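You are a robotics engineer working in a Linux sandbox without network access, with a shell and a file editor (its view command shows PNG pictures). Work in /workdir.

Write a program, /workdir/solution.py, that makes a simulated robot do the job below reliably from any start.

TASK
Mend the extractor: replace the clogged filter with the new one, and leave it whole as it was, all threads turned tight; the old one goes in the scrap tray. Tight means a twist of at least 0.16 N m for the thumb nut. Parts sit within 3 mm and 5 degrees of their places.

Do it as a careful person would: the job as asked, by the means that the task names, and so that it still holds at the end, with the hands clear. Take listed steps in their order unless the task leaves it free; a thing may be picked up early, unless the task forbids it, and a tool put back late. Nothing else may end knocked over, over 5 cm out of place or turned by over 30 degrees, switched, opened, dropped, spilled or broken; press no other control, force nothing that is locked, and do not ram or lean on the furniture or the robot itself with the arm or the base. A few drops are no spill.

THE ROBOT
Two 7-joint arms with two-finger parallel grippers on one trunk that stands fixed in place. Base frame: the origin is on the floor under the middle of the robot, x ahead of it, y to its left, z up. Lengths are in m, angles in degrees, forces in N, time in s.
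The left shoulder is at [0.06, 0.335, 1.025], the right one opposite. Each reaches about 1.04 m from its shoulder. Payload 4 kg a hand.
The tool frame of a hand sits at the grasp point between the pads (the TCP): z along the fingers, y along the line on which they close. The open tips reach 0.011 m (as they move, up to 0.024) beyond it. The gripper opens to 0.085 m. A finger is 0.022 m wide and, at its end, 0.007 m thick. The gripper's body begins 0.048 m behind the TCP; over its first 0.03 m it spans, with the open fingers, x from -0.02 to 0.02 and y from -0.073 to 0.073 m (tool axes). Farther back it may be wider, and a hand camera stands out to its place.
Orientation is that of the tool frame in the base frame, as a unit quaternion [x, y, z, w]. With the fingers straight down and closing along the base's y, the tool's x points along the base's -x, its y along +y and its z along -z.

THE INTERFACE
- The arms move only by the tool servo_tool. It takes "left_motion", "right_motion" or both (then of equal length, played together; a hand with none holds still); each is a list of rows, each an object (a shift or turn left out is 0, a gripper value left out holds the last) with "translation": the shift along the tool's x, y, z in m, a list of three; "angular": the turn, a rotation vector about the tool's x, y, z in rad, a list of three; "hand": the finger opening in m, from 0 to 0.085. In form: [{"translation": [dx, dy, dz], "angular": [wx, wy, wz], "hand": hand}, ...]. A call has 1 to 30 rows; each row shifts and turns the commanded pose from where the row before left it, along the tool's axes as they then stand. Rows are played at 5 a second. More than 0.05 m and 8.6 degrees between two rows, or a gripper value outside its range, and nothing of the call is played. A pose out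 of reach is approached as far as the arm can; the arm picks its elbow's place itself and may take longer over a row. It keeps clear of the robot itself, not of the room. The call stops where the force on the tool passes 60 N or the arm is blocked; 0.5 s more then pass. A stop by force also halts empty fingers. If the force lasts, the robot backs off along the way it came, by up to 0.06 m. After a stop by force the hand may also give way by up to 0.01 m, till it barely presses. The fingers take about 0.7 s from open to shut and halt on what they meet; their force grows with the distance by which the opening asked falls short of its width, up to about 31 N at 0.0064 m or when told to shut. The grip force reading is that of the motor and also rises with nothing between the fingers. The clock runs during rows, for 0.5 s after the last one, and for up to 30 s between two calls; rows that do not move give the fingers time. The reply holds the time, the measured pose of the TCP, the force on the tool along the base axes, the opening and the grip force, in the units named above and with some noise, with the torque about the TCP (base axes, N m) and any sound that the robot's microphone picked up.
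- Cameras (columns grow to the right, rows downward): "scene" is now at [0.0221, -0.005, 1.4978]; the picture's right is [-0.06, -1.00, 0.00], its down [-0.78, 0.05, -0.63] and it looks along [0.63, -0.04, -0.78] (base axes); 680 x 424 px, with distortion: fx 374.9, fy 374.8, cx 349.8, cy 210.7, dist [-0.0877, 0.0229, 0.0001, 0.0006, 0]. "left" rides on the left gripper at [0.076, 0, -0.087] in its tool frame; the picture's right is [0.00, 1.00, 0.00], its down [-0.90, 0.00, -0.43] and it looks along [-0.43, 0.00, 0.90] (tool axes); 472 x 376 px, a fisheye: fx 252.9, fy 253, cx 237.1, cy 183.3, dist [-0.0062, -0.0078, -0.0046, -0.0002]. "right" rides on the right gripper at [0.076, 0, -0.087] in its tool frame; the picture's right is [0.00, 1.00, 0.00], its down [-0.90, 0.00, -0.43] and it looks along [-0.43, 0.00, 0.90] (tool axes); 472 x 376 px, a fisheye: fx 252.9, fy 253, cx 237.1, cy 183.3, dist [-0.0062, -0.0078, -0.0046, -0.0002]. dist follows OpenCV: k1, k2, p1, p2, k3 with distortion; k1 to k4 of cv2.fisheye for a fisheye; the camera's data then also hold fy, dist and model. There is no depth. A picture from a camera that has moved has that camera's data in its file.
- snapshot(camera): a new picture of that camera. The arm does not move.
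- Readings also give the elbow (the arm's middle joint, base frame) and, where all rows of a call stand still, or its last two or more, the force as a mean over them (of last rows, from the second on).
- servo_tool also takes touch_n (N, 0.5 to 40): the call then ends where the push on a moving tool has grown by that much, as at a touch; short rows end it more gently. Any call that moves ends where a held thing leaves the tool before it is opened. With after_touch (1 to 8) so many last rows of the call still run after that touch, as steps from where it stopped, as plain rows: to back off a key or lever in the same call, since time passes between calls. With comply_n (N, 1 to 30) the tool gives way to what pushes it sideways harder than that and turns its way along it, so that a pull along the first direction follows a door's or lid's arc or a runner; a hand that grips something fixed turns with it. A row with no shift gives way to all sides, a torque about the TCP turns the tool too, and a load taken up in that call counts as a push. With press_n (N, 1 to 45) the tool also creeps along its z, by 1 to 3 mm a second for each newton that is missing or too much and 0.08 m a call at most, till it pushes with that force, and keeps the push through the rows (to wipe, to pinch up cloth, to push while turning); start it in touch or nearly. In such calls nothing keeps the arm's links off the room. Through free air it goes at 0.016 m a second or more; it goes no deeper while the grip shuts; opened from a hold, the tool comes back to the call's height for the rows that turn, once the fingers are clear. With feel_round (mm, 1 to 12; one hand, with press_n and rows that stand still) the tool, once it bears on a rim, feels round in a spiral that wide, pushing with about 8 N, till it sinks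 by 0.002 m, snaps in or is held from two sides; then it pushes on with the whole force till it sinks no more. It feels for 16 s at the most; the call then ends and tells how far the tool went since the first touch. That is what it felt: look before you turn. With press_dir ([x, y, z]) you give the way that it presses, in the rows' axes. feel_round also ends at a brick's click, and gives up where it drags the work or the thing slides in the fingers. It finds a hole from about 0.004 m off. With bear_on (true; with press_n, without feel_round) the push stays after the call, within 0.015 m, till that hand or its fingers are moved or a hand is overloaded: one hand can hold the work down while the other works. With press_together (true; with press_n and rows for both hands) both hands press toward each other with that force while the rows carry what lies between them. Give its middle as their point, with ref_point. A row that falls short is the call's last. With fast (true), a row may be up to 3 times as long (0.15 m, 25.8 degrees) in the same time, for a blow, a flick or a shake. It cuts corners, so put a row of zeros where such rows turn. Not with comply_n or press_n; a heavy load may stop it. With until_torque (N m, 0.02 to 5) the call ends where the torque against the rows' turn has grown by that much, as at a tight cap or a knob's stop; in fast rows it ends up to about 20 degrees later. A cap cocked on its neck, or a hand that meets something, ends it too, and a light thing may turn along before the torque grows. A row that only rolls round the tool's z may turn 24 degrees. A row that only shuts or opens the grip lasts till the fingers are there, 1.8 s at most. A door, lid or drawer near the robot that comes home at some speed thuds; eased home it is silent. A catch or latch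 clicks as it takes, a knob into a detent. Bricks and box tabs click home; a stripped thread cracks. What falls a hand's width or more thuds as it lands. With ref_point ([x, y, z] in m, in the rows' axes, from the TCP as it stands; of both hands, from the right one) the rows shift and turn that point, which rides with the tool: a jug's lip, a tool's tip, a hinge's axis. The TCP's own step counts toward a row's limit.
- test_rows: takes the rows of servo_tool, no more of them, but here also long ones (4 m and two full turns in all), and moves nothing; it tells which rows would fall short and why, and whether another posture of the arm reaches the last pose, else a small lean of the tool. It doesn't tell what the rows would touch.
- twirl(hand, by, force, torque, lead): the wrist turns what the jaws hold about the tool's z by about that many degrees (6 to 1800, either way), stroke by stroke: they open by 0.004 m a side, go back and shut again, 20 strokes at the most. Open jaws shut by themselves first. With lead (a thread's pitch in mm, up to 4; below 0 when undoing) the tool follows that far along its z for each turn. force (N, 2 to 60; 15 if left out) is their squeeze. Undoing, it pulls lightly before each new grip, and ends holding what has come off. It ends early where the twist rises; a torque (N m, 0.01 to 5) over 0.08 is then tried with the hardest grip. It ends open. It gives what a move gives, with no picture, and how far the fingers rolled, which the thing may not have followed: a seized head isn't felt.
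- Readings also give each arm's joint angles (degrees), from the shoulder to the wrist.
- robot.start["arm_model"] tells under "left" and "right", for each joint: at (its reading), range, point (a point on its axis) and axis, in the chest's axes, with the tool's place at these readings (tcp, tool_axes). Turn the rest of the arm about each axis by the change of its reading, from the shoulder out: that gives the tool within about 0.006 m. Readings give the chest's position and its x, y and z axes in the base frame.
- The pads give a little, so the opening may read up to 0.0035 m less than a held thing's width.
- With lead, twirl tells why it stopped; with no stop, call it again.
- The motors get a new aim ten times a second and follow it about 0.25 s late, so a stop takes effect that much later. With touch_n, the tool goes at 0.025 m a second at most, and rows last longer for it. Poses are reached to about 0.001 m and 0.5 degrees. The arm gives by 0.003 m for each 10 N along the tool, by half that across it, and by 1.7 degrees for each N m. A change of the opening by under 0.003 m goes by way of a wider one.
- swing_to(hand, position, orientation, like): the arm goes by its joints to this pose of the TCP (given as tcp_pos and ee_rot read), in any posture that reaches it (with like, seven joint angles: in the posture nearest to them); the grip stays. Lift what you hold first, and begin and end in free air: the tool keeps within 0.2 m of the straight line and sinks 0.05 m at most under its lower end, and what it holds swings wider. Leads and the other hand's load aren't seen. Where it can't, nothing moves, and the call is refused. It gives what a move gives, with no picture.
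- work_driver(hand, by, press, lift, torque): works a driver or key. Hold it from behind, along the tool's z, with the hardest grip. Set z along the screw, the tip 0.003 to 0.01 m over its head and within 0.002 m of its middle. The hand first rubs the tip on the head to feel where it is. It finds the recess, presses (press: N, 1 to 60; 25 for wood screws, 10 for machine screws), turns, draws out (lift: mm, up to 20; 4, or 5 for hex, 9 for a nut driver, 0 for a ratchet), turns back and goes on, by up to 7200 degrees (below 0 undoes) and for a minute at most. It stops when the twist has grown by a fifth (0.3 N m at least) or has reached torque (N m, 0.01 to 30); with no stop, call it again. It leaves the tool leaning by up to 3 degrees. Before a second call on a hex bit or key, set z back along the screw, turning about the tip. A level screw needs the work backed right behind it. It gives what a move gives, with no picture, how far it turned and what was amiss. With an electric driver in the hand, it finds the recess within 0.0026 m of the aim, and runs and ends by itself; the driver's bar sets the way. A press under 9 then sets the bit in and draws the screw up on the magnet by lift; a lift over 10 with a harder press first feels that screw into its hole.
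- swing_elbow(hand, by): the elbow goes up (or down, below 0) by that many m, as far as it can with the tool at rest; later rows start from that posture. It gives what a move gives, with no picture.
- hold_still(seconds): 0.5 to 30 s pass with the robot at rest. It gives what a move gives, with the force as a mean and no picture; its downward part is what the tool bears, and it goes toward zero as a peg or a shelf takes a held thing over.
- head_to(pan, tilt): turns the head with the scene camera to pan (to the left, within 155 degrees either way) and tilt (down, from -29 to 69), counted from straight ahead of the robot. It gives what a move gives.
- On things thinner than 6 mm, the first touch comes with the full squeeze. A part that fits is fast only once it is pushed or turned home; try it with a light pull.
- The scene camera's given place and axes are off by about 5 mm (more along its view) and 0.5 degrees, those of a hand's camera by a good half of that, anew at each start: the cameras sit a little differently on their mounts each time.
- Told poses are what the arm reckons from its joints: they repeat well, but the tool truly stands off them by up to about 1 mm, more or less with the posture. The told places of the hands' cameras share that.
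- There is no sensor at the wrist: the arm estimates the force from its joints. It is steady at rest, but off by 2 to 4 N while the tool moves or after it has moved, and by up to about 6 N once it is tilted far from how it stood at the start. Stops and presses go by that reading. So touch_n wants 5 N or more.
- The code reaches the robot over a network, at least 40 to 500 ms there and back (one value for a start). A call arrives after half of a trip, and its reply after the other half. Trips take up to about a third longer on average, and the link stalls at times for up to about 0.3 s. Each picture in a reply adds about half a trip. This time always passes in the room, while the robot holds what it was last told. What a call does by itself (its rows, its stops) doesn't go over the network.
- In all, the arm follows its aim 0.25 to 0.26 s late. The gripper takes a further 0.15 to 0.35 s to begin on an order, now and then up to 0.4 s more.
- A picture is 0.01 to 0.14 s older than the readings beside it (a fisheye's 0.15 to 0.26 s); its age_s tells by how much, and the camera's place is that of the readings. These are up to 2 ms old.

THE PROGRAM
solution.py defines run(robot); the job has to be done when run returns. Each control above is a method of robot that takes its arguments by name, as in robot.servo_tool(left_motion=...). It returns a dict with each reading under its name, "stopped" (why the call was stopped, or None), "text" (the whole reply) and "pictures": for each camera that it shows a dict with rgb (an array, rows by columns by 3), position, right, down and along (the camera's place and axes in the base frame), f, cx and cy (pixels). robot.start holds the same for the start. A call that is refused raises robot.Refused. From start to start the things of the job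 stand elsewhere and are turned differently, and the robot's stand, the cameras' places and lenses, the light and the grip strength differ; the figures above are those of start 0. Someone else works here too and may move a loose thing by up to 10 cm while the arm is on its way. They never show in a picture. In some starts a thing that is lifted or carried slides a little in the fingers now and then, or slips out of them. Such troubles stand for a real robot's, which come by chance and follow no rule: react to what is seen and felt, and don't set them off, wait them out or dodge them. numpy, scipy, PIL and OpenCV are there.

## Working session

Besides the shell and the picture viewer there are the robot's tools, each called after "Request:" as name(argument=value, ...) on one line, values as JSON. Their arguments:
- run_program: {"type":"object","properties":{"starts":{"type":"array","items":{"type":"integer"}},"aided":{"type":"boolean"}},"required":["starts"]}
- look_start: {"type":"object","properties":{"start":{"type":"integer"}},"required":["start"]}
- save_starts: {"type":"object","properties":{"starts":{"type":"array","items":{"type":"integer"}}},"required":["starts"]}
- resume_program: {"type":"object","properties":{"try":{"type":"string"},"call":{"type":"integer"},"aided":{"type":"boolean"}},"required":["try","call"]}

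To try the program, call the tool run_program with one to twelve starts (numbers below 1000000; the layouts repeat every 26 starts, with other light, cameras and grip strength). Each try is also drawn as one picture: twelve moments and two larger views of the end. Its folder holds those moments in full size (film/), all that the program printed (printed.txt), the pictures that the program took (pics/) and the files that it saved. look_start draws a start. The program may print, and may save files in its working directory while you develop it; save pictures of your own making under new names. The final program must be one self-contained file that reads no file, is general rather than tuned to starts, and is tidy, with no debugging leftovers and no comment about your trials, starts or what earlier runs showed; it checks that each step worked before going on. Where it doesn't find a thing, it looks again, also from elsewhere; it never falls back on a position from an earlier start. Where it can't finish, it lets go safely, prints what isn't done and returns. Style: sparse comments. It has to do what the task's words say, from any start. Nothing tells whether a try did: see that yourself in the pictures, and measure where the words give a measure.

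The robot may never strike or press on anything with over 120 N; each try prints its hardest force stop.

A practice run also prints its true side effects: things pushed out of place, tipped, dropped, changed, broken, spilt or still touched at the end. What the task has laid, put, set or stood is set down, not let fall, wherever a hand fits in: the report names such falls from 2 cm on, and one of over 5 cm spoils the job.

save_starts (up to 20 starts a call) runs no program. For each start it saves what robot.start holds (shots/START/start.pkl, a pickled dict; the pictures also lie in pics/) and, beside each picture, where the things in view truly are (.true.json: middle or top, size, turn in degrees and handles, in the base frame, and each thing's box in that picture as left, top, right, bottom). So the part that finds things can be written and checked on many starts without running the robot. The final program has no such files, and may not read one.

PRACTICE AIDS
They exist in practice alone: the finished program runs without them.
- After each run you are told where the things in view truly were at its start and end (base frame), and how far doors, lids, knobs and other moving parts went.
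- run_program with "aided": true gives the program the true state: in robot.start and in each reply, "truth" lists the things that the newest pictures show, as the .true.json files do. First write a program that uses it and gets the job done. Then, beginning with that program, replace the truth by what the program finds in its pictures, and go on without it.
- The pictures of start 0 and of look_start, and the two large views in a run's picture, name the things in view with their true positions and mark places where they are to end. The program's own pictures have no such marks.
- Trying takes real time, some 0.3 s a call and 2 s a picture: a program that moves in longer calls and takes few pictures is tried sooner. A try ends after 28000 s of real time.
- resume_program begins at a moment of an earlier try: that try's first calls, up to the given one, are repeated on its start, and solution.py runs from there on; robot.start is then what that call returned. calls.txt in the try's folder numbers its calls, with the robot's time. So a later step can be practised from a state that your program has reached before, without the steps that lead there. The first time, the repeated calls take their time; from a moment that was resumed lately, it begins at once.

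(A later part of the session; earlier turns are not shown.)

```bash
cd /workdir; cat src/a_vision.py
```

```text
"""Replace the clogged filter of the fume extractor and put it together again."""
from collections import namedtuple
from contextlib import suppress
from copy import copy

import cv2
import numpy as np
from scipy.spatial.transform import Rotation

UP = np.array([0.0, 0.0, 1.0])

# The extractor's measures (m).
HOUSING_HEIGHT = 0.078
GUARD_THICKNESS = 0.004
NUT_HEIGHT = 0.018
STUD = 0.073
THREAD = 0.006
PITCH = 0.001
FILTER_SINK = 0.014
TRAY_DEPTH = 0.026


# ---------------------------------------------------------------- geometry

def rot(axis, degrees):
    return Rotation.from_euler(axis, degrees, degrees=True).as_matrix()


def from_vec(vector):
    return Rotation.from_rotvec(vector).as_matrix()


def to_vec(matrix):
    return Rotation.from_matrix(matrix).as_rotvec()


def wrap(degrees, period=360):
    return (degrees + period / 2) % period - period / 2


def flat(vector):
    return float(np.hypot(vector[0], vector[1]))


class Pose:
    def __init__(self, p, R=np.eye(3)):
        self.p, self.R = np.array(p, float), R

    def __matmul__(self, other):
        if isinstance(other, Pose):
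            return Pose(self @ other.p, self.R @ other.R)
        return np.asarray(other, float) @ self.R.T + self.p

    def inv(self):
        return Pose(-self.p @ self.R, self.R.T)

    def moved(self, by):
        return Pose(self.p + by, self.R)

    def nudged(self, twist):
        return self @ Pose(twist[:3], from_vec(twist[3:]))

    def level(self, z):
        return Pose([self.p[0], self.p[1], z], rot('z', self.yaw))

    def turned(self, degrees):
        return Pose(self.p, self.R @ rot('z', degrees))

    def facing_like(self, other):
        """This pose or its half turn, whichever is nearer to the other."""
        return self.turned(180) if other and abs(wrap(self.yaw - other.yaw)) > 90 else self

    @property
    def yaw(self):
        return float(np.degrees(np.arctan2(self.R[1, 0] - self.R[0, 1], self.R[0, 0] + self.R[1, 1])))

    @property
    def angle(self):
        return float(np.degrees(np.linalg.norm(to_vec(self.R))))

    @property
    def tilt(self):
        return float(np.degrees(np.arccos(np.clip(self.R[2, 2], -1, 1))))


# ---------------------------------------------------------------- pictures

class View:
    """A picture, its camera and the pixels that show the room."""

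    def __init__(self, picture):
        self.lens = picture
        self.rgb = np.array(picture['rgb'], np.float32)
        self.rgb *= max(175 / (np.percentile(self.rgb.mean(-1), 90) + 1), 1)
        axes = np.column_stack([picture[k] for k in ('right', 'down', 'along')])
        self.camera = Pose(picture['position'], Rotation.from_matrix(axes).as_matrix())
        self.fisheye = picture.get('model') == 'fisheye'
        self.open = np.zeros(self.rgb.shape[:2], np.float32)
        self.open[2:-2, 2:-2] = 1

    def without_fingers(self, gap):
        v, u = np.indices(self.open.shape)
        u, v = u - self.lens['cx'], v - self.lens['cy']
        outline = np.interp(np.abs(u) - 1000 * gap, [-9, -8, 24, 50, 92, 200], [140, 17, 17, 62, 67, 127])
        view = copy(self)
        view.open = self.open * ((v < outline) & (np.hypot(u, v) < 268))
        return view

    def without(self, points):
        hull = cv2.convexHull(np.clip(self.project(points), -2000, 2000).astype(np.int32))
        view = copy(self)
        view.open = cv2.polylines(cv2.fillConvexPoly(self.open.copy(), hull, 0), [hull], True, 0, 8)
        return view

    def project(self, points):
        x, y, z = np.moveaxis(self.camera.inv() @ points, -1, 0)
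        lens, k = self.lens, self.lens['dist']
        if self.fisheye:
            r = np.hypot(x, y) + 1e-12
            t = np.minimum(np.arctan2(r, z), 1.45)
            s = t * np.polyval([k[3], k[2], k[1], k[0], 1], t * t) / r
            u, v = x * s, y * s
        else:
            a, b = x / np.maximum(z, 1e-3), y / np.maximum(z, 1e-3)
            r2 = np.minimum(a * a + b * b, 3)
            s = np.polyval([k[4], k[1], k[0], 1], r2)
            u = a * s + 2 * k[2] * a * b + k[3] * (r2 + 2 * a * a)
            v = b * s + 2 * k[3] * a * b + k[2] * (r2 + 2 * b * b)
        return np.stack([lens['cx'] + lens['f'] * u, lens['cy'] + lens['fy'] * v], -1)

    def ground(self, pixel, z):
        """The point at height z that a pixel shows."""
        lens = self.lens
        K = np.array([[lens['f'], 0, lens['cx']], [0, lens['fy'], lens['cy']], [0, 0, 1]])
        undo = cv2.fisheye.undistortPoints if self.fisheye else cv2.undistortPoints
        xy = undo(np.array([[pixel]], float), K, np.array(lens['dist'], float))
        ray = self.camera.R @ np.append(xy, 1)
        return self.camera.p + ray * (z - self.camera.p[2]) / min(ray[2], -1e-3)

    def read(self, uv, image=None):
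        image = self.rgb if image is None else image
        grid = uv.reshape(len(uv), -1, 2).astype(np.float32)
        return cv2.remap(image, grid, None, cv2.INTER_LINEAR).reshape(uv.shape[:-1] + image.shape[2:])

    def shows(self, uv):
        return self.read(uv, self.open) > 0.99

    def colour(self, points):
        uv = self.project(points)
        seen = self.shows(uv)
        return np.median(self.read(uv)[seen], axis=0) + 1 if seen.sum() > 3 else np.full(3, np.nan)

    def plan(self, middle, half, z, cell):
        """The picture as seen from above: ground points, their colours, which are in sight."""
        x, y = (middle[i] + np.arange(-half[i], half[i], cell) for i in (0, 1))
        points = np.stack(np.broadcast_arrays(x[:, None], y[None, :], z), -1)
        uv = self.project(points)
        return points, self.read(uv), self.shows(uv)


# ---------------------------------------------------------------- the parts' edges
# A part's frame has its origin in the middle of its top face, z up and x along the line of the
# studs. Edges run anticlockwise; an edge's key is the way the colour changes from its left to its
# right (zero: any way).

ANY = np.zeros(3)
LIGHTER = np.ones(3) / np.sqrt(3)
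REDDER = np.array([1.0, -0.7, -0.3])


def line(a, b, key, step=0.005):
    a, b = np.array(a, float), np.array(b, float)
    length = np.linalg.norm(b - a)
    n = max(1, round(length / step))
    points = a + np.outer((np.arange(n) + 0.5) / n, b - a)
    return np.hstack([points, np.tile(np.r_[(b - a) / length, key], (n, 1))])


def rectangle(eye, hx, hy, key, depth=0.0, trim=0.004, step=0.005):
    """Outline of a block: where the eye sees a side face, the outline is that face's foot."""
    corners = np.array([[hx, -hy], [hx, hy], [-hx, hy], [-hx, -hy], [hx, -hy]])
    sides = []
    for a, b in zip(corners, corners[1:]):
        t = (b - a) / np.linalg.norm(b - a)
        z = -depth if (eye[:2] - a) @ [t[1], -t[0]] > 0 else 0.0
        sides.append(line([*(a + trim * t), z], [*(b - trim * t), z], key, step))
    return np.vstack(sides)


def circle(eye, radius, key, top=0.0, depth=0.0, n=24):
    angle = 2 * np.pi * np.arange(n) / n
    c, s = np.cos(angle), np.sin(angle)
    facing = eye[0] * c + eye[1] * s > radius
    z = top - depth * (facing if eye[2] > top else ~facing)
    return np.column_stack([radius * c, radius * s, z, -s, c, 0 * c, np.tile(key, (n, 1))])


def shifted(edges, by):
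    return edges + np.r_[by, np.zeros(6)]


def guard_edges(eye):
    bar = [line([x, a, 0], [x, b, 0], ANY) for x in (-0.003, 0.003)
           for a, b in ((-0.055, -0.024), (0.024, 0.055))]
    return np.vstack([rectangle(eye, 0.083, 0.066, ANY), rectangle(eye, 0.0589, 0.0578, ANY),
                      circle(eye, 0.0115, LIGHTER, 0.019, 0.015), *bar])


def closed_extractor_edges(eye):
    tops = [np.array([x, 0, NUT_HEIGHT]) for x in (-STUD, STUD)]
    nuts = [shifted(circle(eye - top, 0.0122, -REDDER, 0.0, 0.0123, 32), top) for top in tops]
    return np.vstack([guard_edges(eye), *nuts])


def housing_edges(eye):
    rim = rectangle(eye, 0.084, 0.068, ANY, trim=0.007, step=0.004)
    beyond = ((eye - rim[:, :3])[:, :2] * rim[:, [4, 3]] * [1, -1]).sum(1) / eye[2]
    recess = shifted(rectangle(eye, 0.0597, 0.0597, LIGHTER), -0.0018 * UP)
    return np.vstack([rim[(beyond < 0) | (beyond > 0.15)], recess])


def bar_edges(key):
    return np.vstack([line([a * s, -0.005 * s, 0], [b * s, -0.005 * s, 0], key, 0.003)
                      for s in (-1, 1) for a, b in ((-0.052, -0.024), (0.024, 0.052))])


def new_filter_edges(eye):
    outline = rectangle(eye, 0.059, 0.059, LIGHTER, 0.012, step=0.004)
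    if eye[2] > 0.4:
        return np.vstack([outline, bar_edges(LIGHTER)])
    ends = [line([0.054 * s, a * s, 0], [0.054 * s, b * s, 0], ANY, 0.004)
            for s in (-1, 1) for a, b in ((-0.05, -0.008), (0.008, 0.05))]
    return np.vstack([outline, bar_edges(ANY), *ends])


def sunk_filter_edges(pleats):
    """A filter down in the housing; pleats is how they differ from its frame."""
    return lambda eye: np.vstack([rectangle(eye, 0.054, 0.054, -pleats, step=0.008), bar_edges(pleats)])


def framed_filter_edges(pleats, outer_step, inner_step):
    return lambda eye: np.vstack([rectangle(eye, 0.059, 0.059, ANY, 0.012, step=outer_step),
                                  rectangle(eye, 0.054, 0.054, -pleats, step=inner_step), bar_edges(pleats)])


def nut_edges(eye):
    return np.vstack([circle(eye, 0.0122, ANY, 0.0, 0.0123, 40), circle(eye, 0.003, ANY, n=12)])


def tray_edges(eye):
    return rectangle(eye, 0.095, 0.080, -REDDER, 0.024, trim=0.015, step=0.007)


# ---------------------------------------------------------------- finding and fitting

Fit = namedtuple('Fit', 'pose score seen')


def strength(slope, key):
    return np.where(key.any(-1), (slope * key).sum(-1), np.linalg.norm(slope, axis=-1))


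def fit(view, model, start, spread, axes=np.eye(3), near=False):
    """Draw a model's edges onto the picture's. spread: how far it may shift and turn about axes."""
    reaches = ((3, 2.5, 2, 1.5, 1.5) if near else (6, 4, 2.5, 2, 1.5)) if view.fisheye else (2, 1.5, 1.5)
    frame = np.kron(np.eye(2), start.R.T @ axes)
    pose, prior = start, frame / np.square(spread) @ frame.T
    for reach in reaches:
        edges = model(pose.inv() @ view.camera.p)
        uv = view.project(pose @ edges[:, :3])
        along = view.project(pose @ (edges[:, :3] + 1e-4 * edges[:, 3:6])) - uv
        along /= np.linalg.norm(along, axis=1, keepdims=True) + 1e-12
        normal = along[:, ::-1] * [-1, 1]
        seen = view.shows(uv + 2 * normal) & view.shows(uv - 2 * normal)
        if seen.sum() < 12:
            return Fit(start, 0.0, 0.0)
        edges, uv, along, normal = edges[seen], uv[seen], along[seen], normal[seen]
        offsets = np.arange(-reach - 1, reach + 1.1, 0.5)
        across = uv[:, None] + offsets[:, None] * normal[:, None]
        profile = sum(view.read(across + k * along[:, None]) for k in (-1.5, -0.5, 0.5, 1.5)) / 4
        slope = strength(profile[:, 2:] - profile[:, :-2], edges[:, None, 6:])
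        before, here, after = slope[:, :-2], slope[:, 1:-1], slope[:, 2:]
        peaks = np.where((here >= before) & (here > after), here, 0)
        offsets = offsets[2:-2]
        i = np.arange(len(uv)), np.argmax(peaks / (1 + (offsets / reach) ** 2), axis=1)
        bend = np.minimum(before[i] - 2 * here[i] + after[i], -1e-6)
        miss = offsets[i[1]] + np.clip(0.25 * (before[i] - after[i]) / bend, -0.25, 0.25)
        trust = np.clip((peaks[i] - 2.5) / 7, 0, 1)
        J = np.column_stack([((view.project(pose.nudged(d) @ edges[:, :3]) - uv) * normal).sum(1)
                             for d in 1e-5 * np.eye(6)]) / 1e-5
        strayed = start.inv() @ pose
        strayed, step = np.r_[strayed.p, to_vec(strayed.R)], np.zeros(6)
        for scale in np.geomspace(reach, reach / 4, 6):
            weight = trust / (1 + ((miss - J @ step) / scale) ** 2)
            step = np.linalg.solve(J.T * weight @ J + prior, J.T * weight @ miss - prior @ strayed)
        pose = pose.nudged(step)
    return Fit(pose, float(np.mean(trust * np.exp(-((miss - J @ step) / 0.9) ** 2))), float(seen.mean()))


def merit(found):
    return found.score * found.seen ** 0.3


def best_fits(view, model, starts, spread):
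    """Fits from rough starts: the most promising ones are drawn on twice more."""
    fits = sorted((fit(view, model, start, spread) for start in starts), key=merit)[-16:]
    for near in (False, True):
        fits = [fit(view, model, found.pose, spread, near=near) for found in fits]
    return fits


def search(view, model, middle, half, z, cell, yaws, count=5):
    """Likely level poses of a model at height z within a rectangle."""
    pad = int(0.135 / cell)
    points, rgb, seen = view.plan(middle, np.add(half, pad * cell), z, cell)
    rgb = cv2.GaussianBlur(rgb, (0, 0), 0.7)
    gx, gy = (cv2.Sobel(rgb, -1, *d, scale=1 / 8) for d in ((0, 1), (1, 0)))
    seen = cv2.erode(np.uint8(seen), np.ones((5, 5))) > 0
    maps = {}

    def response(sector, key):
        if (sector, *key) not in maps:
            a = np.radians(10.0 * sector)
            across = np.maximum(strength(gx * np.cos(a) + gy * np.sin(a), key), 0) ** 2
            along = strength(gy * np.cos(a) - gx * np.sin(a), key) ** 2
            match = np.clip((across - along) / (across + along + 30), 0, 1).astype(np.float32)
            maps[(sector, *key)] = np.where(seen, cv2.dilate(match, np.ones((2, 2))), np.float32(0.3))
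        return maps[(sector, *key)]

    h, w = np.array(seen.shape) - 2 * pad
    best, best_yaw = np.zeros((h, w), np.float32), np.zeros((h, w))
    eye = view.camera.p - [middle[0], middle[1], z]
    for yaw in yaws:
        R = rot('z', yaw)
        edges = model(eye @ R)[::2]
        p, t = edges[:, :3] @ R.T, edges[:, 3:6] @ R.T
        cells = np.rint((eye[:2] + (p - eye)[:, :2] * eye[2] / (eye[2] - p[:, 2:])) / cell).astype(int)
        sectors = np.rint(np.degrees(np.arctan2(-t[:, 0], t[:, 1])) / 10).astype(int) % 36
        score = np.zeros((h, w), np.float32)
        for (i, j), sector, key in zip(np.clip(cells + pad, 0, 2 * pad), sectors, edges[:, 6:]):
            score += response(sector, key)[i:i + h, j:j + w]
        best_yaw[score > best] = yaw
        best = np.maximum(best, score)
    poses, near = [], int(0.012 / cell)
    for _ in range(count):
        i, j = np.unravel_index(np.argmax(best), best.shape)
        poses.append(Pose(points[i + pad, j + pad], rot('z', best_yaw[i, j])))
        best[max(i - near, 0):i + near + 1, max(j - near, 0):j + near + 1] = 0
    return poses


def orange_spots(view):
    r, g, b = np.moveaxis(cv2.GaussianBlur(view.rgb, (0, 0), 0.8), -1, 0)
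    orange = (r > 50) & (g < 0.68 * r) & (b < 0.48 * r) & (g - b > 0.13 * (r - b))
    orange = cv2.morphologyEx(np.uint8(orange), cv2.MORPH_OPEN, np.ones((3, 3)))
    _, _, stats, middles = cv2.connectedComponentsWithStats(orange)
    return zip(middles[1:], stats[1:, cv2.CC_STAT_AREA])


def grid(xs, ys, z=0.0):
    return np.array([[x, y, z] for x in xs for y in ys])


def pleats_and_bar(view, pose):
    pleats = grid(np.linspace(-0.045, 0.045, 7), (-0.04, -0.03, -0.02, 0.02, 0.03, 0.04))
    bar = grid(np.outer((-1, 1), np.linspace(0.03, 0.05, 6)).ravel(), [0])
    return view.colour(pose @ pleats), view.colour(pose @ bar)


def same_pleats(first, second, corners):
    """Whether the pleats within these corners of the first view stand alike in the second."""
    def ripple(view):
        slope = np.abs(cv2.Sobel(cv2.GaussianBlur(np.log(view.rgb.mean(-1) + 4), (0, 0), 0.8), -1, 0, 1))
        return slope - cv2.GaussianBlur(slope, (0, 0), 3)

    inside = cv2.erode(first.open - first.without(corners).open, np.ones((17, 17))) > 0
    a, b = ripple(first)[inside], ripple(second)
    match = [np.corrcoef(a, np.roll(b, shift, 0)[inside])[0, 1] for shift in range(-9, 10)]
    return max(match[8:11]) >= max(*match, 0.3)


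def looks_new(view, pose):
    pleats, bar = pleats_and_bar(view, pose)
    return pleats[2] > 0.7 * pleats[0] and 1.15 * bar.mean() < pleats.mean() < 135


def looks_clogged(view, pose):
    pleats, bar = pleats_and_bar(view, pose)
    return pleats[2] / pleats[0] < 0.78 * bar[2] / bar[0] and pleats[1] > 0.55 * pleats[0]


def looks_red(view, pose):
    r, g, b = view.colour(pose @ np.vstack([grid((-0.085, 0.085), np.linspace(-0.06, 0.06, 9)),
                                            grid(np.linspace(-0.07, 0.07, 9), (-0.072, 0.072))]))
    return max(g, b) < 0.6 * r
```

```bash
cd /workdir; cat src/b_arm.py; cat src/z_debug.py
```

```text
# ---------------------------------------------------------------- an arm
# Poses of a hand are those of its fingertips.

TIP = Pose([0, 0, 0.024])
WRIST = 0.3335
REACH = 0.727
WIDE = 0.085
STILL = {}
SHUT = {'hand': 0.0}


class Setback(Exception):
    """A step went wrong; it may be tried again."""


def down(yaw, lean=0.0):
    """Fingers down; a lean tips the wrist away from the camera's side."""
    return rot('z', yaw) @ rot('y', 180 + lean)


def roll(degrees, sink=0.0):
    n = max(1, int(np.ceil(abs(degrees) / 23.5)))
    return [{'angular': [0, 0, float(np.radians(degrees)) / n], 'translation': [0, 0, sink / n]}] * n


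def hand_points(gap):
    """Outermost points of the fingers, the gripper's body and its camera."""
    blocks = [(0, 0.011, gap / 2 + 0.007, 0), (0, 0.011, gap / 2 + 0.014, -0.02),
              (0, 0.018, gap / 2 + 0.035, -0.045), (0, 0.02, 0.073, -0.072),
              (0, 0.045, 0.06, -0.105), (0.076, 0.024, 0.024, -0.095)]
    return np.vstack([grid((x - hx, x, x + hx), (-hy, 0, hy), z) for x, hx, hy, z in blocks])


class Arm:
    def __init__(self, robot, side):
        self.robot, self.side = robot, side
        self.sign = 1 if side == 'left' else -1
        self.work_yaw, self.middle_yaw = 90 * self.sign, 150 * self.sign
        self.shoulder = np.add(robot.start['chest position'], [0.06, 0.335 * self.sign, 0])
        self.load = self.held = self.width = self.view = self.hold_view = None
        self.cramped = False
        self.note(robot.start)
        self.camera_axes = self.tip.R.T @ View(robot.start['pictures'][side]).camera.R
        self.camera_place = self.tip.inv() @ robot.start['pictures'][side]['position']

    def note(self, reply):
        turn = Rotation.from_quat(reply[self.side + '_ee_rot']).as_matrix()
        self.tip = Pose(reply[self.side + '_tcp_pos'], turn) @ TIP
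        self.yaw = self.heading(turn, self.middle_yaw - self.sign * reply[self.side + '_joint angles'][6])
        self.gap = reply[self.side + '_finger_gap']
        return reply['stopped']

    def heading(self, R, about=None):
        """The hand's yaw, counted from the middle of the wrist's range unless told otherwise."""
        about = self.middle_yaw if about is None else about
        return about + wrap(np.degrees(np.arctan2(-R[0, 1], R[1, 1])) - about)

    def overreach(self, pose):
        return np.linalg.norm(pose @ [0, 0, -WRIST] - self.shoulder) - REACH

    def drawn_in(self, pose, slack=0.0):
        """The pose, brought toward the shoulder if it is out of reach."""
        out = pose @ [0, 0, -WRIST] - self.shoulder
        excess = flat(out) - np.sqrt((REACH + slack) ** 2 - out[2] ** 2)
        return pose.moved(-max(excess, 0) * out * [1, 1, 0] / flat(out))

    def path(self, goals, step):
        poses, a = [self.tip], self.yaw
        for goal in goals:
            start, b = poses[-1], self.heading(goal.R, a)
            if abs(b - a) > 20:
                b = self.heading(goal.R)
            base = rot('z', -a) @ start.R
            swing = to_vec(base.T @ rot('z', -b) @ goal.R)
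            turn = abs(b - a) + np.degrees(np.linalg.norm(swing))
            n = int(np.ceil(max(np.linalg.norm(goal.p - start.p) / step, turn / 8, 1)))
            for t in np.arange(1, n + 1) / n:
                R = rot('z', a + t * (b - a)) @ base @ from_vec(t * swing)
                poses.append(self.drawn_in(Pose(start.p + t * (goal.p - start.p), R), 0.007))
            a = b
        return poses + poses[-1:]

    def play(self, rows, **until):
        """Play rows. Tells whether a stop that was asked for came; any other is a setback."""
        stopped = self.note(self.robot.servo_tool(**{self.side + '_motion': rows}, **until))
        if self.load:
            self.check_load(stopped)
        if stopped and not until:
            raise Setback(f'the {self.side} arm was stopped: {stopped}')
        return bool(stopped)

    def check_load(self, wait):
        if wait:
            self.note(self.robot.hold_still(seconds=0.6))
        if self.gap < 0.5 * self.width:
            part, self.load = self.load, None
            part.pose, part.fell = self.tip @ self.held, True
            raise Setback(f'the {part.name} slipped out of the fingers')

    def go(self, *goals, step=0.035, hand=None, **until):
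        poses = self.path(goals, step)
        changes = [TIP @ a.inv() @ b @ TIP.inv() for a, b in zip(poses, poses[1:])]
        rows = [{'translation': c.p.tolist(), 'angular': to_vec(c.R).tolist()} for c in changes]
        if hand is not None:
            rows[0]['hand'] = hand
        for i in range(0, len(rows), 30):
            if self.play(rows[i:i + 30], **until):
                return True
            miss = self.tip.inv() @ poses[min(i + 30, len(rows))]
            if np.linalg.norm(miss.p) > 0.012 or miss.angle > 7:
                self.cramped = True
                raise Setback(f'the {self.side} arm does not get where it should')
        return False

    def swing(self, goal):
        """Go to a pose by the joints, into the posture that the arm had at first."""
        like = [*self.robot.start[self.side + '_joint angles'][:6], 150 - abs(self.heading(goal.R))]
        self.note(self.robot.swing_to(hand=self.side, position=(goal @ TIP.inv()).p.tolist(), like=like,
                                      orientation=Rotation.from_matrix(goal.R).as_quat().tolist()))
        self.cramped = False

    def settle(self, goal, within=0.0005):
        """Reach a pose closely. Tiny steps are not followed, so each try ends with a dip."""
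        for _ in range(3):
            miss = goal.p - self.tip.p
            if flat(miss) < within and abs(miss[2]) < 2 * within and (self.tip.inv() @ goal).angle < 700 * within:
                return
            self.go(goal.moved(0.0025 * UP), goal, step=0.02)
        if np.linalg.norm(goal.p - self.tip.p) > 0.003:
            raise Setback(f'the {self.side} hand does not get where it should')

    def feel_down(self, z, force=6):
        """Sink to the height z or to a firm touch; tells how far above z the fingertips end."""
        for _ in range(3):
            before = self.tip.p[2]
            goal = self.tip.moved((z - before) * UP)
            touched = self.go(goal, step=0.0025, touch_n=force)
            if not touched or self.tip.p[2] - z < 0.0055 or before - self.tip.p[2] < 0.0015:
                break
        return self.tip.p[2] - z

    def grip(self, width):
        self.play([{'hand': width}])

    def twirl(self, by, **options):
        return self.note(self.robot.twirl(hand=self.side, by=by, force=30, **options))

    def look(self):
        self.play([STILL])
        self.view = view = View(self.robot.snapshot(camera=self.side)['pictures'][self.side])
        view.camera.p = self.tip.p + view.camera.R @ self.camera_axes.T @ self.camera_place
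        return view


import pickle, sys, traceback
_LOG = open('log.txt', 'w'); _S = {'t': 0, 'n': 0, 'truth': None, 'k': 0}
def _w(*a): print('%6.1f #%d' % (_S['t'], _S['n']), *a, file=_LOG, flush=True)
def _mm(p): return np.round(np.asarray(p) * 1000, 1).tolist()
def _ps(p): return 'None' if p is None else '%s y%.1f t%.1f' % (_mm(p.p), p.yaw, p.tilt)
class _Robot:
    def __init__(s, r): s.r = r; s.start = r.start; s.Refused = r.Refused
    def __getattr__(s, name):
        def f(**kw):
            _S['n'] += 1
            if _S['t'] > 2000: raise SystemError('too long')
            rep = getattr(s.r, name)(**kw)
            _S['t'] = rep.get('clock', _S['t']); _S['truth'] = rep.get('truth') or _S['truth']
            if name != 'snapshot':
                side = kw.get('hand') or ('left' if 'left_motion' in kw else 'right' if 'right_motion' in kw else None)
                if side:
                    rows = kw.get(side + '_motion', [])
                    if rows != [STILL]:
                        tip = Pose(rep[side + '_tcp_pos'], Rotation.from_quat(rep[side + '_ee_rot']).as_matrix()) @ TIP
                        _w('   ', name[:5], side[0], len(rows), {k: v for k, v in kw.items() if 'motion' not in k and k not in ('hand', 'press_dir')} or '', _mm(tip.p), 'q3,7', rep[side + '_joint angles'][2], rep[side + '_joint angles'][6], 'f', rep[side + '_contact_force'], 'tz', rep[side + '_torque'][2], 'gap', rep[side + '_finger_gap'], rep[side + '_grip_force'], (rep['stopped'] or '').replace('the force on the tool changed by as much as was asked', 'touch').split('; the commanded')[0], [(k, v) for k, v in rep.items() if not k.startswith(('left_', 'right_', 'chest', 'head', 'text', 'stopped', 'clock', 'truth', 'pictures', 'left joints', 'right joints', 'stops so'))] or '')
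            return rep
        return f
_NAMES = {'extractor': 'fume extractor', 'guard': 'filter guard'}
_TOP = {'extractor': 0.031, 'guard': -0.008, 'clogged filter': 0.0, 'new filter': 0.0, 'thumb nut': 0.009, 'scrap tray': 0.015}
def _err(part, pose):
    T = [t for t in _S['truth'] or [] if t['name'] == _NAMES.get(part.name, part.name)]
    if not T or pose is None: return ''
    t = min(T, key=lambda t: flat(pose.p - t['centre']))
    return 'ERR %s true yaw %s tilt %s' % (_mm(pose.p - t['centre'] - _TOP[part.name] * UP), t['yaw'], t.get('tilt'))
_fits = []
_fit0 = fit
def fit(*a, **k):
    f = _fit0(*a, **k); _fits.append(f); return f
def _dump(tag, view, **k):
    pickle.dump(dict(n=_S['n'], p=view.camera.p, R=view.camera.R, **k), open('views.pkl', 'ab'))
_sight0 = Job.sight
def _sight(s, view, part, middle, half, *more):
    state = dict(parts=[(None if q.pose is None else (q.pose.p, q.pose.R), q.fell, getattr(q, 'on_stud', None)) for q in s.parts], index=s.parts.index(part), args=(middle, half, *more), open=np.packbits(view.open > 0), truth=_S['truth'])
    n0 = len(_fits) if _S['k'] else 0; del _fits[n0:]; _S['k'] += 1
    try: pose = _sight0(s, view, part, middle, half, *more)
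    finally: _S['k'] -= 1
    top = sorted(_fits, key=lambda f: -f.score); mine = [f for f in _fits if pose is not None and np.allclose(f.pose.p, pose.p)]
    _w('  sight', part.name, _ps(pose), ['%.2f/%.2f' % (f.score, f.seen) for f in mine[:1]], 'others', ['%.2f' % f.score for f in top if pose is None or flat(f.pose.p - pose.p) > 0.002 or abs(wrap(f.pose.yaw - pose.yaw, 180)) > 5][:2], len(_fits), _err(part, pose))
    if _S['k']: del _fits[n0:]
    _dump('sight', view, part=part.name, last=None if part.pose is None else (part.pose.p, part.pose.R), table=s.table, got=None if pose is None else (pose.p, pose.R), **state)
    return pose
Job.sight = _sight
_hold0 = Job.measure_hold
def _hold(s, arm):
    view = arm.view
    del _fits[:]; before = arm.tip @ arm.held
    _dump('hold', view, part=arm.load.name, tip=(arm.tip.p, arm.tip.R), held=(arm.held.p, arm.held.R), gap=arm.gap, truth=_S['truth'])
    try: _hold0(s, arm)
    finally:
        now = arm.tip @ arm.held
        _w('  hold', arm.load.name, 'change', _mm((now.p - before.p) @ arm.tip.R), np.round(np.degrees(to_vec(now.R @ before.R.T) @ arm.tip.R), 1).tolist(), '%.2f' % max(f.score for f in _fits), len(_fits), _ps(now), _err(arm.load, now))
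Job.measure_hold = _hold
_kept0 = Job.pleats_kept
_corr0 = np.corrcoef
def _kept(s, arm):
    _dump('hold', arm.view, part=arm.load.name, tip=(arm.tip.p, arm.tip.R), held=(arm.held.p, arm.held.R), gap=arm.gap, truth=_S['truth'])
    m = []
    def corr(*a): c = _corr0(*a); m.append(c[0, 1]); return c
    np.corrcoef = corr
    k = _kept0(s, arm); np.corrcoef = _corr0
    _w('  pleats', k, np.round(m[8:11], 2), 'max %.2f' % max(m), _ps(arm.tip @ arm.held), _err(arm.load, arm.tip @ arm.held))
    return k
Job.pleats_kept = _kept
def _trace(name):
    f0 = getattr(Job, name)
    def f(s, *a, **k):
        _w(name, *[getattr(x, 'name', None) or getattr(x, 'side', None) or (_ps(x) if isinstance(x, Pose) else '') for x in a])
        try: r = f0(s, *a, **k)
        except Exception as e:
            if not getattr(e, 'told', 0): _w('!!', name, repr(e)); e.told = 1
            raise
        if name == 'calibrate': _w('  camera', _mm(a[0].camera_place), 'table', s.table, 'shift', _mm(s.scene_shift), _ps(s.guard.pose))
        if name in ('nut_rise',): _w('  ->', name, r)
        return r
    setattr(Job, name, f)
for _n in 'survey calibrate feel_level locate pick take_up release hover set_down fit_onto unscrew tighten nut_rise recover'.split(): _trace(_n)
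_run0 = run
def run(robot):
    try: _run0(_Robot(robot))
    except Exception: _w(traceback.format_exc()); raise
```

```bash
cd /workdir; sed -n 1,420p src/c_job.py
```

```text
# ---------------------------------------------------------------- the parts

class Part:
    """half: half length and width; height: of its top face over what it stands on; crown: what
    stands above that face; grips: (turn, width, cost); depth: where the fingertips go."""

    def __init__(self, name, edges, half, height, crown=0.0, grips=(), depth=0.0, looks=None, pleats=None):
        self.name, self.edges, self.half, self.height, self.crown = name, edges, np.array(half), height, crown
        self.grips, self.depth, self.looks, self.pleats = grips, depth, looks, pleats
        self.pose, self.fell = None, False

    def outline(self):
        x, y = (np.linspace(-h, h, 7) for h in self.half)
        return np.vstack([grid(x, y), grid(x, y, -self.height)])

    def is_at(self, pose, within):
        return self.pose is not None and np.linalg.norm(pose.p - self.pose.p) < within

    def recognised(self, view, pose):
        """Away from where it last was, a part must also have the right colours."""
        return self.looks is None or self.is_at(pose, 0.02) or self.looks(view, pose)


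class Nut(Part):
    def __init__(self, end):
        grips = [(turn, 0.0255, 0) for turn in range(0, 360, 15)]
        super().__init__('thumb nut', nut_edges, (0.013, 0.013), NUT_HEIGHT, 0.0, grips, -0.0145)
        self.seat = np.array([end * STUD, 0, NUT_HEIGHT])
        self.on_stud, self.risen = True, 0.0

    def outline(self):
        return np.vstack([circle(UP, 0.013, ANY, z)[:, :3] for z in (0, -0.013)])


def box_distance(points, pose, half, top, bottom):
    local = pose.inv() @ points
    outside = np.c_[np.abs(local[:, :2]) - half, np.maximum(local[:, 2] - top, bottom - local[:, 2])]
    return np.linalg.norm(np.maximum(outside, 0), axis=1) + np.minimum(outside.max(1), 0)


# ---------------------------------------------------------------- the job

CELL = 0.004
STROKE = 280
NUT_OPEN = 0.038
TIGHT = 0.25
RESTING = [0.02, 0.02, 0.003, 0.003, 0.003, 0.2]
LEANING = [0.02, 0.02, 0.02, 0.2, 0.2, 0.2]
TILTS = [Pose([0, 0, 0], from_vec(0.26 * axis)) for axis in grid((-1, 0, 1), (-1, 0, 1)) if flat(axis) < 1.1]


class Job:
    def __init__(self, robot):
        self.robot = robot
        self.left, self.right = self.arms = Arm(robot, 'left'), Arm(robot, 'right')
        tab = [(0, 0.008, 0), (180, 0.008, 0)]
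        knob = [(turn, 0.0234, 3 * (turn % 180 > 0)) for turn in range(0, 360, 30)]
        self.housing = Part('extractor', housing_edges, (0.084, 0.068), HOUSING_HEIGHT)
        self.guard = Part('guard', guard_edges, (0.083, 0.066), GUARD_THICKNESS, 0.02, knob, 0.0025)
        self.old = Part('clogged filter', framed_filter_edges(-LIGHTER, 0.005, 0.008), (0.059, 0.059), 0.012, 0.012,
                        tab, 0.0015, looks_clogged, -LIGHTER)
        self.new = Part('new filter', new_filter_edges, (0.059, 0.059), 0.012, 0.012, tab, 0.0015, looks_new, LIGHTER)
        self.tray = Part('scrap tray', tray_edges, (0.095, 0.08), 0.03, looks=looks_red)
        self.nuts = [Nut(-1), Nut(1)]
        self.parts = [self.housing, self.guard, self.old, self.new, self.tray, *self.nuts]
        self.table = self.bench = self.guard_spot = None
        self.scene_shift = np.zeros(3)
        self.level_felt = False

    @property
    def carry(self):
        return self.table + 0.136

    # -------- moving about

    def rise(self, arm):
        if self.table is not None and arm.tip.p[2] < self.carry - 0.004:
            arm.go(arm.tip.moved((self.carry - arm.tip.p[2]) * UP), step=0.02)

    def travel(self, arm, goal, hand=None):
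        """Go to a pose, above everything on the bench, with the other arm out of the way."""
        other = self.right if arm is self.left else self.left
        self.rest(other)
        self.fly(arm, goal, hand)

    def fly(self, arm, goal, hand=None):
        if self.table is None or (flat(goal.p - arm.tip.p) < 0.006 and (arm.tip.inv() @ goal).angle < 6):
            arm.go(goal, hand=hand)
            return
        self.rise(arm)
        over = goal.moved(max(self.carry - goal.p[2], 0) * UP)
        arm.go(*([over, over, goal] if over.p[2] > goal.p[2] else [goal]), hand=hand,
               step=0.025 if arm.load else 0.035)

    def rest(self, arm):
        goal = Pose([0.42, 0.40 * arm.sign, 1.0], down(arm.work_yaw))
        if arm.load and not arm.cramped:
            self.fly(arm, arm.drawn_in(Pose([self.housing.pose.p[0] - 0.06, 0.38 * arm.sign, self.carry], arm.tip.R)))
        elif arm.cramped:
            with suppress(Setback):
                arm.go(arm.tip.moved(max(0.97 - arm.tip.p[2], 0) * UP), step=0.02)
            arm.swing(goal)
        elif np.linalg.norm(goal.p - arm.tip.p) > 0.02:
            self.fly(arm, goal)

    def clearance(self, pose, gap, part):
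        points = pose @ hand_points(gap)
        gaps = [box_distance(points, self.housing.pose, (0.086, 0.013), 0.028, 0).min()]
        for other in self.parts:
            if other is not part and other.pose is not None and self.on_bench(other, 0.01):
                gaps.append(box_distance(points, other.pose, other.half, 0, -other.height).min())
        return min(gaps)

    def awkwardness(self, arm, pose, gap, part, yaw):
        """A cost for a working pose of the hand: reach, wrist range, neighbours, turn from yaw."""
        heading = arm.heading(pose.R)
        lifted = pose.moved((min(self.carry - pose.p[2], 0.02 if part in self.nuts else 0.07)) * UP)
        cost = abs(heading - yaw) / 100 + 100 * (abs(heading - arm.middle_yaw) > 152)
        cost += 100 * (arm.overreach(pose) > 0.003) + 1000 * max(arm.overreach(lifted), 0)
        if pose.p[2] < self.table + 0.04:
            room = self.clearance(pose, gap, part)
            cost += 200 * max(0.012 - room, 0) + 20 * (room < 0.002)
        return cost

    def on_bench(self, part, within=0.004):
        return abs(part.pose.p[2] - part.height - self.table) < within

    def filter_seat(self):
        return self.housing.pose.moved(-FILTER_SINK * UP)

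    def guard_seated(self):
        miss = self.housing.pose.moved(GUARD_THICKNESS * UP).inv() @ self.guard.pose
        return flat(miss.p) < 0.011 and abs(miss.p[2]) < 0.0025 and miss.tilt < 1.2 and abs(wrap(miss.yaw, 180)) < 8

    # -------- seeing

    def sight(self, view, part, middle, half, expected=False):
        """The pose of a part within half of middle, or None. expected: it was just seen there."""
        if part in self.nuts:
            return self.sight_nut(view, part, middle, max(half))
        is_filter, rim = part.pleats is not None, None
        cell, step = (0.002, 3) if view.fisheye else (0.003, 4)
        need = (0.66 if view.fisheye else 0.6) - 0.2 * (part is self.tray)

        def starts(heights, count):
            return [pose for z in heights
                    for pose in search(view, part.edges, middle, half, z, cell, range(0, 180, step), count)]

        def plausible(f):
            if f.seen < 0.3 or (f.pose @ part.outline())[:, 2].min() < self.table - (0.005 if view.fisheye else 0.02):
                return False
            # The rim of the recess has a filter's outline too.
            if rim is not None and f.pose.tilt < 5 and np.linalg.norm(f.pose.p - rim.p) < 0.008:
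                return False
            if is_filter and not view.fisheye and not part.fell and flat(f.pose.p - self.housing.pose.p) < 0.1:
                return False
            return f.score > need - 0.2 * (expected and part.is_at(f.pose, 0.012)) and part.recognised(view, f.pose)

        if is_filter and view.fisheye and not (expected and self.on_bench(part, 0.02)):
            rim = self.sight(view, self.housing, self.housing.pose.p, half, expected)
            pose = self.sight_in_housing(view, part, rim)
            if pose is not None:
                return pose
        heights = [self.table + part.height]
        if part is self.guard:
            heights.append(self.table + HOUSING_HEIGHT + GUARD_THICKNESS)
        known = [part.pose] if part.pose and (expected or not part.fell) else []
        fits = [fit(view, part.edges, start, RESTING if start.tilt < 3 else LEANING, near=near)
                for start in known + starts(heights, 5) for near in (False, True)]
        fits = list(filter(plausible, fits))
        if part.grips and (not fits or (part.fell and not expected)):
            rough = starts(self.table + np.arange(0.015, 0.11, 0.015), 3)
            leaning = best_fits(view, part.edges, [start @ tilt for start in rough for tilt in TILTS], LEANING)
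            fits += filter(plausible, [f._replace(score=f.score - 0.04) for f in leaning])
        return max(fits, key=merit).pose if fits else None

    def sight_in_housing(self, view, part, rim):
        """A filter in its seat or, after a fall, flat on the housing or with one edge in the recess."""
        if rim is not None:
            seat = rim.moved(-FILTER_SINK * UP)
            sunk = fit(view, sunk_filter_edges(part.pleats), seat, [0.0003] * 3 + [0.001] * 3)
            if sunk.score > 0.28 and sunk.seen > 0.5 and part.recognised(view, seat):
                self.update(self.housing, rim)
                return self.filter_seat()
        if part.fell:
            top, model = self.housing.pose, framed_filter_edges(part.pleats, 0.008, 0.006)
            starts = search(view, model, top.p, (0.07, 0.07), top.p[2] + part.height, 0.002, range(0, 180, 3))
            starts += [top.turned(side) @ Pose([out, 0, 0.001], rot('y', -14)).turned(turn)
                       for side in range(0, 360, 90) for turn in (0, 90) for out in np.arange(0.005, 0.05, 0.004)]
            found = max(best_fits(view, model, starts, [0.01, 0.01, 0.001, 0.01, 0.01, 0.1]), key=merit)
            if found.score > 0.52 and found.seen > 0.65:
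                return found.pose
        return None

    def sight_nut(self, view, nut, middle, radius):
        other = self.nuts[nut is self.nuts[0]]
        heights = [self.table + NUT_HEIGHT] if nut.fell or not nut.on_stud else []
        heights += [self.table + HOUSING_HEIGHT + z for z in (0.004, 0.022)] if nut.fell else [nut.pose.p[2]]
        found = []
        for pixel, area in orange_spots(view):
            for z in heights:
                top = view.ground(pixel, z - 0.006) + 0.006 * UP
                size = np.sqrt(area) * np.linalg.norm(top - view.camera.p) / view.lens['f']
                if 0.008 < size < 0.034 and flat(top - middle) < radius and flat(top - other.pose.p) > 0.018:
                    found += [fit(view, nut_edges, Pose(top + shift), [0.01, 0.01, 0.0008, 0.005, 0.005, 1e-3])
                              for shift in grid((-0.005, 0, 0.005), (-0.005, 0, 0.005))]
        found = [f for f in found if f.score > 0.62 and f.seen > 0.7]
        return min(found, key=lambda f: flat(f.pose.p - middle) - 0.2 * f.score).pose if found else None

    def spot(self, arm, part, view=None, expected=True):
        """Look for a part from where the hand is; tells whether it was seen."""
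        view = view or arm.look()
        if part not in self.nuts:
            view = view.without_fingers(arm.gap)
        if arm.load:
            view = view.without(arm.tip @ arm.held @ arm.load.outline())
        pose = self.sight(view, part, part.pose.p, (0.16, 0.16), expected)
        if pose is not None:
            self.update(part, pose)
        return pose is not None

    def update(self, part, pose):
        part.pose = (pose.level(pose.p[2]) if pose.tilt < 1.2 else pose).facing_like(part.pose)
        if part is self.guard and (any(nut.on_stud for nut in self.nuts) or self.guard_seated()):
            part.pose = part.pose.facing_like(self.housing.pose)
            self.housing.pose = part.pose.moved(-GUARD_THICKNESS * UP)
            for nut in self.nuts:
                if nut.on_stud:
                    nut.pose = Pose(part.pose @ nut.seat + nut.risen * UP)

    def overview(self, pan=0):
        for arm in self.arms:
            self.rest(arm)
        self.robot.head_to(pan=pan, tilt=50)
        view = View(self.robot.snapshot(camera='scene')['pictures']['scene'])
        view.camera.p += self.scene_shift
        return view

    def viewpoint(self, arm, part):
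        if arm.load:
            R = rot('z', arm.work_yaw - arm.heading(arm.held.R.T)) @ arm.held.R.T
            back = 0.07 * R[:, 0] if arm.load in self.nuts else [arm.load.half[1] + 0.045, 0, 0]
        else:
            R = down(arm.work_yaw, 10)
            back = (0.01 + 0.3 * max(self.carry - part.pose.p[2] - 0.04, 0)) * R[:, 0]
        return Pose([*(part.pose.p - back)[:2], self.carry], R)

    def locate(self, arm, part):
        """Find a part with the hand's camera: where it last was, where the head sees it, round about."""
        shifts = [(0, 0, 0), None, (-0.08, 0, 0.05), (0, 0.12, 0.05), (0, -0.12, 0.05), (0.06, 0, 0.05)]
        for shift in shifts:
            if shift is None:
                pose = self.sight(self.overview(), part, self.housing.pose.p, (0.3, 0.55))
                if pose is None:
                    continue
                self.update(part, pose)
                shift = (0, 0, 0)
            for _ in range(3):
                before = part.pose.p
                goal = arm.drawn_in(self.viewpoint(arm, part).moved(shift))
                self.travel(arm, goal, None if arm.load else WIDE)
                if not self.spot(arm, part, expected=False):
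                    break
                if flat(part.pose.p - before) < 0.03 and not any(shift):
                    return
                shift = (0, 0, 0)
        raise Setback(f'the {part.name} is not to be seen')

    def measure_hold(self, arm):
        """Measure in the newest picture how the load sits in the fingers."""
        part, view, start = arm.load, arm.view, arm.tip @ arm.held
        if part in self.nuts:
            spread = [0.002, 0.0005, 0.0005, 0.002, 0.02, 0.001]
        else:
            spread, view = [0.005, 0.001, 0.005, 0.001, 0.15, 0.01], view.without_fingers(arm.gap)
        found = fit(view, part.edges, start, spread, arm.tip.R)
        if found.score < (0.72 if part in self.nuts else 0.82):
            spread = [0.005, 0.001, 0.005, 0.002, 0.15, 0.01]
            slides = [arm.tip @ Pose([x, 0, z], rot('y', pitch)) @ arm.held for x in (-0.006, 0, 0.006)
                      for z in (0, 0.005) for pitch in (-24, -12, 0, 12, 24)]
            slid = max((fit(view, part.edges, s, spread, arm.tip.R) for s in slides), key=lambda f: f.score)
            found = slid if slid.score > found.score + 0.06 else found
        if found.score < 0.5:
            raise Setback(f'the {part.name} is not seen in the fingers')
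        arm.held, arm.hold_view = arm.tip.inv() @ found.pose, view

    def pleats_kept(self, arm):
        """Whether the held filter looks in the newest picture as it did in the one before."""
        corners = arm.hold_view.camera @ arm.view.camera.inv() @ arm.tip @ arm.held @ grid(*[(-0.055, 0.055)] * 2)
        kept = same_pleats(arm.hold_view, arm.view, corners)
        if kept:
            arm.hold_view = arm.view.without_fingers(arm.gap)
        return kept

    def hold_kept(self, arm):
        """Whether the load sits in the fingers as it did; if not, it is measured anew."""
        before = arm.held
        if arm.load is not self.new:
            self.measure_hold(arm)
            change = before.inv() @ arm.held
            return np.linalg.norm(change.p) < 0.0015 and change.tilt < 3
        if self.pleats_kept(arm):
            return True
        # The dark filter's outline shows only against the bare bench.
        self.hover(arm, self.parking(arm), self.turns(arm.load), arm.yaw)
        return False

    # -------- getting ready

    def survey(self):
        for pan in (0, 25, -25):
            view = self.overview(pan)
            for z in (0.82, 0.78, 0.86, 0.74, 0.90):
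                starts = search(view, closed_extractor_edges, (0.65, 0), (0.25, 0.4), z, 0.003, range(0, 180, 4))
                found = max((fit(view, closed_extractor_edges, start, [0.01] * 3 + [0.003, 0.003, 0.1])
                             for start in starts), key=lambda f: f.score * f.seen)
                if found.score * found.seen > 0.62:
                    self.update(self.guard, found.pose)
                    self.table = found.pose.p[2] - HOUSING_HEIGHT - GUARD_THICKNESS
                    for part in (self.new, self.tray):
                        part.pose = self.sight(view, part, found.pose.p, (0.3, 0.55)) or part.pose
                    if self.new.pose and self.tray.pose:
                        self.map_bench(view)
                        return True
        raise Setback('the extractor, the new filter and the scrap tray are not all to be seen')

    def map_bench(self, view):
        points, rgb, seen = view.plan(self.housing.pose.p, (0.3, 0.55), self.table, CELL)
        front = self.housing.pose.p + grid(np.linspace(-0.17, -0.11, 7), np.linspace(-0.12, 0.08, 11))
        front[:, 2] = self.table
        r, g, b = np.moveaxis((cv2.GaussianBlur(rgb, (0, 0), 0.8) + 1) / view.colour(front), -1, 0)
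        bare = (r > 0.5) & (np.abs(g / r - 1) < 0.06) & (b < 1.05 * r)
        taped = (r > 0.7) & (g > 0.82 * r) & (b < 0.85 * g)
        free = cv2.medianBlur(np.uint8(seen & (bare | taped)), 3) > 0
        self.bench = points, free

    def calibrate(self, arm):
        """Find where the camera sits on the hand, from two looks at the guard half a turn apart."""
        for _ in range(2):
            before, looks = self.guard.pose.p, []
            for yaw in (arm.work_yaw + 180 * arm.sign, arm.work_yaw):
                self.travel(arm, arm.drawn_in(Pose([*before[:2], self.carry], down(yaw))), WIDE)
                view = arm.look().without_fingers(arm.gap)
                starts = search(view, guard_edges, before, (0.13, 0.13), before[2], 0.002, range(0, 180, 3))
                found = max((fit(view, guard_edges, start, [0.02, 0.02, 0.01, 0.005, 0.005, 0.2])
                             for start in starts), key=lambda f: f.score)
                if found.score < 0.66:
                    self.locate(arm, self.guard)
                    raise Setback('the guard is not where it was')
                looks.append((arm.tip.R, found.pose))
            (R1, first), (R2, second) = looks
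            error = np.linalg.lstsq((R1 - R2)[:, :2], first.p - second.p, rcond=None)[0]
            if np.linalg.norm(error) > 0.014:
                raise Setback('the guard was moved')
            arm.camera_place[:2] -= error
            seen = second.level(second.p[2]).moved(-R2[:, :2] @ error)
            self.update(self.guard, seen)
            if flat(seen.p - before) < 0.04:
                break
        if not self.level_felt:
            self.feel_level(arm, before)
        level = self.table + HOUSING_HEIGHT + GUARD_THICKNESS
        arm.camera_place[2] += seen.p[2] - level
        self.update(self.guard, seen.level(level))
        return True

    def feel_level(self, arm, scene_guard):
        """Touch a nut to learn the true height, and set the head camera's findings right by it."""
        top = min((nut.pose.p for nut in self.nuts), key=lambda p: flat(p - arm.shoulder))
        above = Pose(top + 0.014 * UP, down(arm.work_yaw))
        self.travel(arm, above, 0.0)
        arm.settle(above)
        if arm.feel_down(top[2] - 0.014, 5) < 0.003:
            raise Setback('no nut is felt where it was seen')
        level = arm.tip.p[2] - NUT_HEIGHT
        self.rise(arm)
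        shift = np.r_[self.guard.pose.p[:2], level] - scene_guard
        self.table, self.level_felt = level - HOUSING_HEIGHT - GUARD_THICKNESS, True
        if flat(shift) < 0.03:
            self.scene_shift = shift
        shift = np.r_[self.scene_shift[:2], shift[2]]
        self.new.pose, self.tray.pose = self.new.pose.moved(shift), self.tray.pose.moved(shift)
        self.bench = self.bench[0] + shift, self.bench[1]

    # -------- picking and placing

    def free_spots(self, arm, part, barred=()):
        """Poses on the bench within the arm's reach and with room for a part, the best first."""
        points, bare = self.bench
        near = self.housing.pose.p + [-0.1, 0.1 * arm.sign, 0]
        edge = int(np.median([np.argmax(column) for column in bare.T if column.any()]))
        taken = np.zeros_like(bare)
        others = [(other.pose, other.half) for other in self.parts if other is not part and other.pose]
        if self.guard_spot and part is not self.guard:
            others.append((self.guard_spot, self.guard.half))
        for pose, half in others + [(pose, np.array([0.02, 0.02])) for pose in barred]:
            taken |= (box_distance(points.reshape(-1, 3), pose, half, 1, -1) < 0).reshape(bare.shape)

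        def room(mask, half):
            kernel = np.ones(2 * np.rint(half[::-1] / CELL).astype(int) + 1)
            inside = cv2.erode(np.uint8(mask), kernel, borderValue=0)
            return cv2.distanceTransform(inside, cv2.DIST_L2, 3) * CELL

        if part in self.nuts:
            gap = room(bare & ~taken, part.half)
            cost = 10 * np.maximum(0.035 - gap, 0)
        else:
            beyond = np.indices(bare.shape)[0] <= edge + 1
            gap = room((bare | beyond) & ~taken, part.half)
            overhang = part.half[1] - (points[..., 0] - points[edge, 0, 0])
            cost = 10 * np.maximum(0.025 - gap, 0) + 5 * np.maximum(overhang, 0) + 9 * (overhang > 0.04)
        cost = cost + np.linalg.norm(points[..., :2] - near[:2], axis=-1) + 9 * (gap < 0.011)
        cost += 9 * (np.linalg.norm(points[..., :2] - arm.shoulder[:2], axis=-1) > REACH - 0.03)
        points, cost = points[::2, ::2].reshape(-1, 3), cost[::2, ::2].ravel()
        for i in np.argsort(cost)[:min((cost < 9).sum(), 600)]:
            yield Pose([*points[i, :2], self.table + part.height], rot('z', 90))

    def placing(self, arm, target, turns, yaw=None):
```

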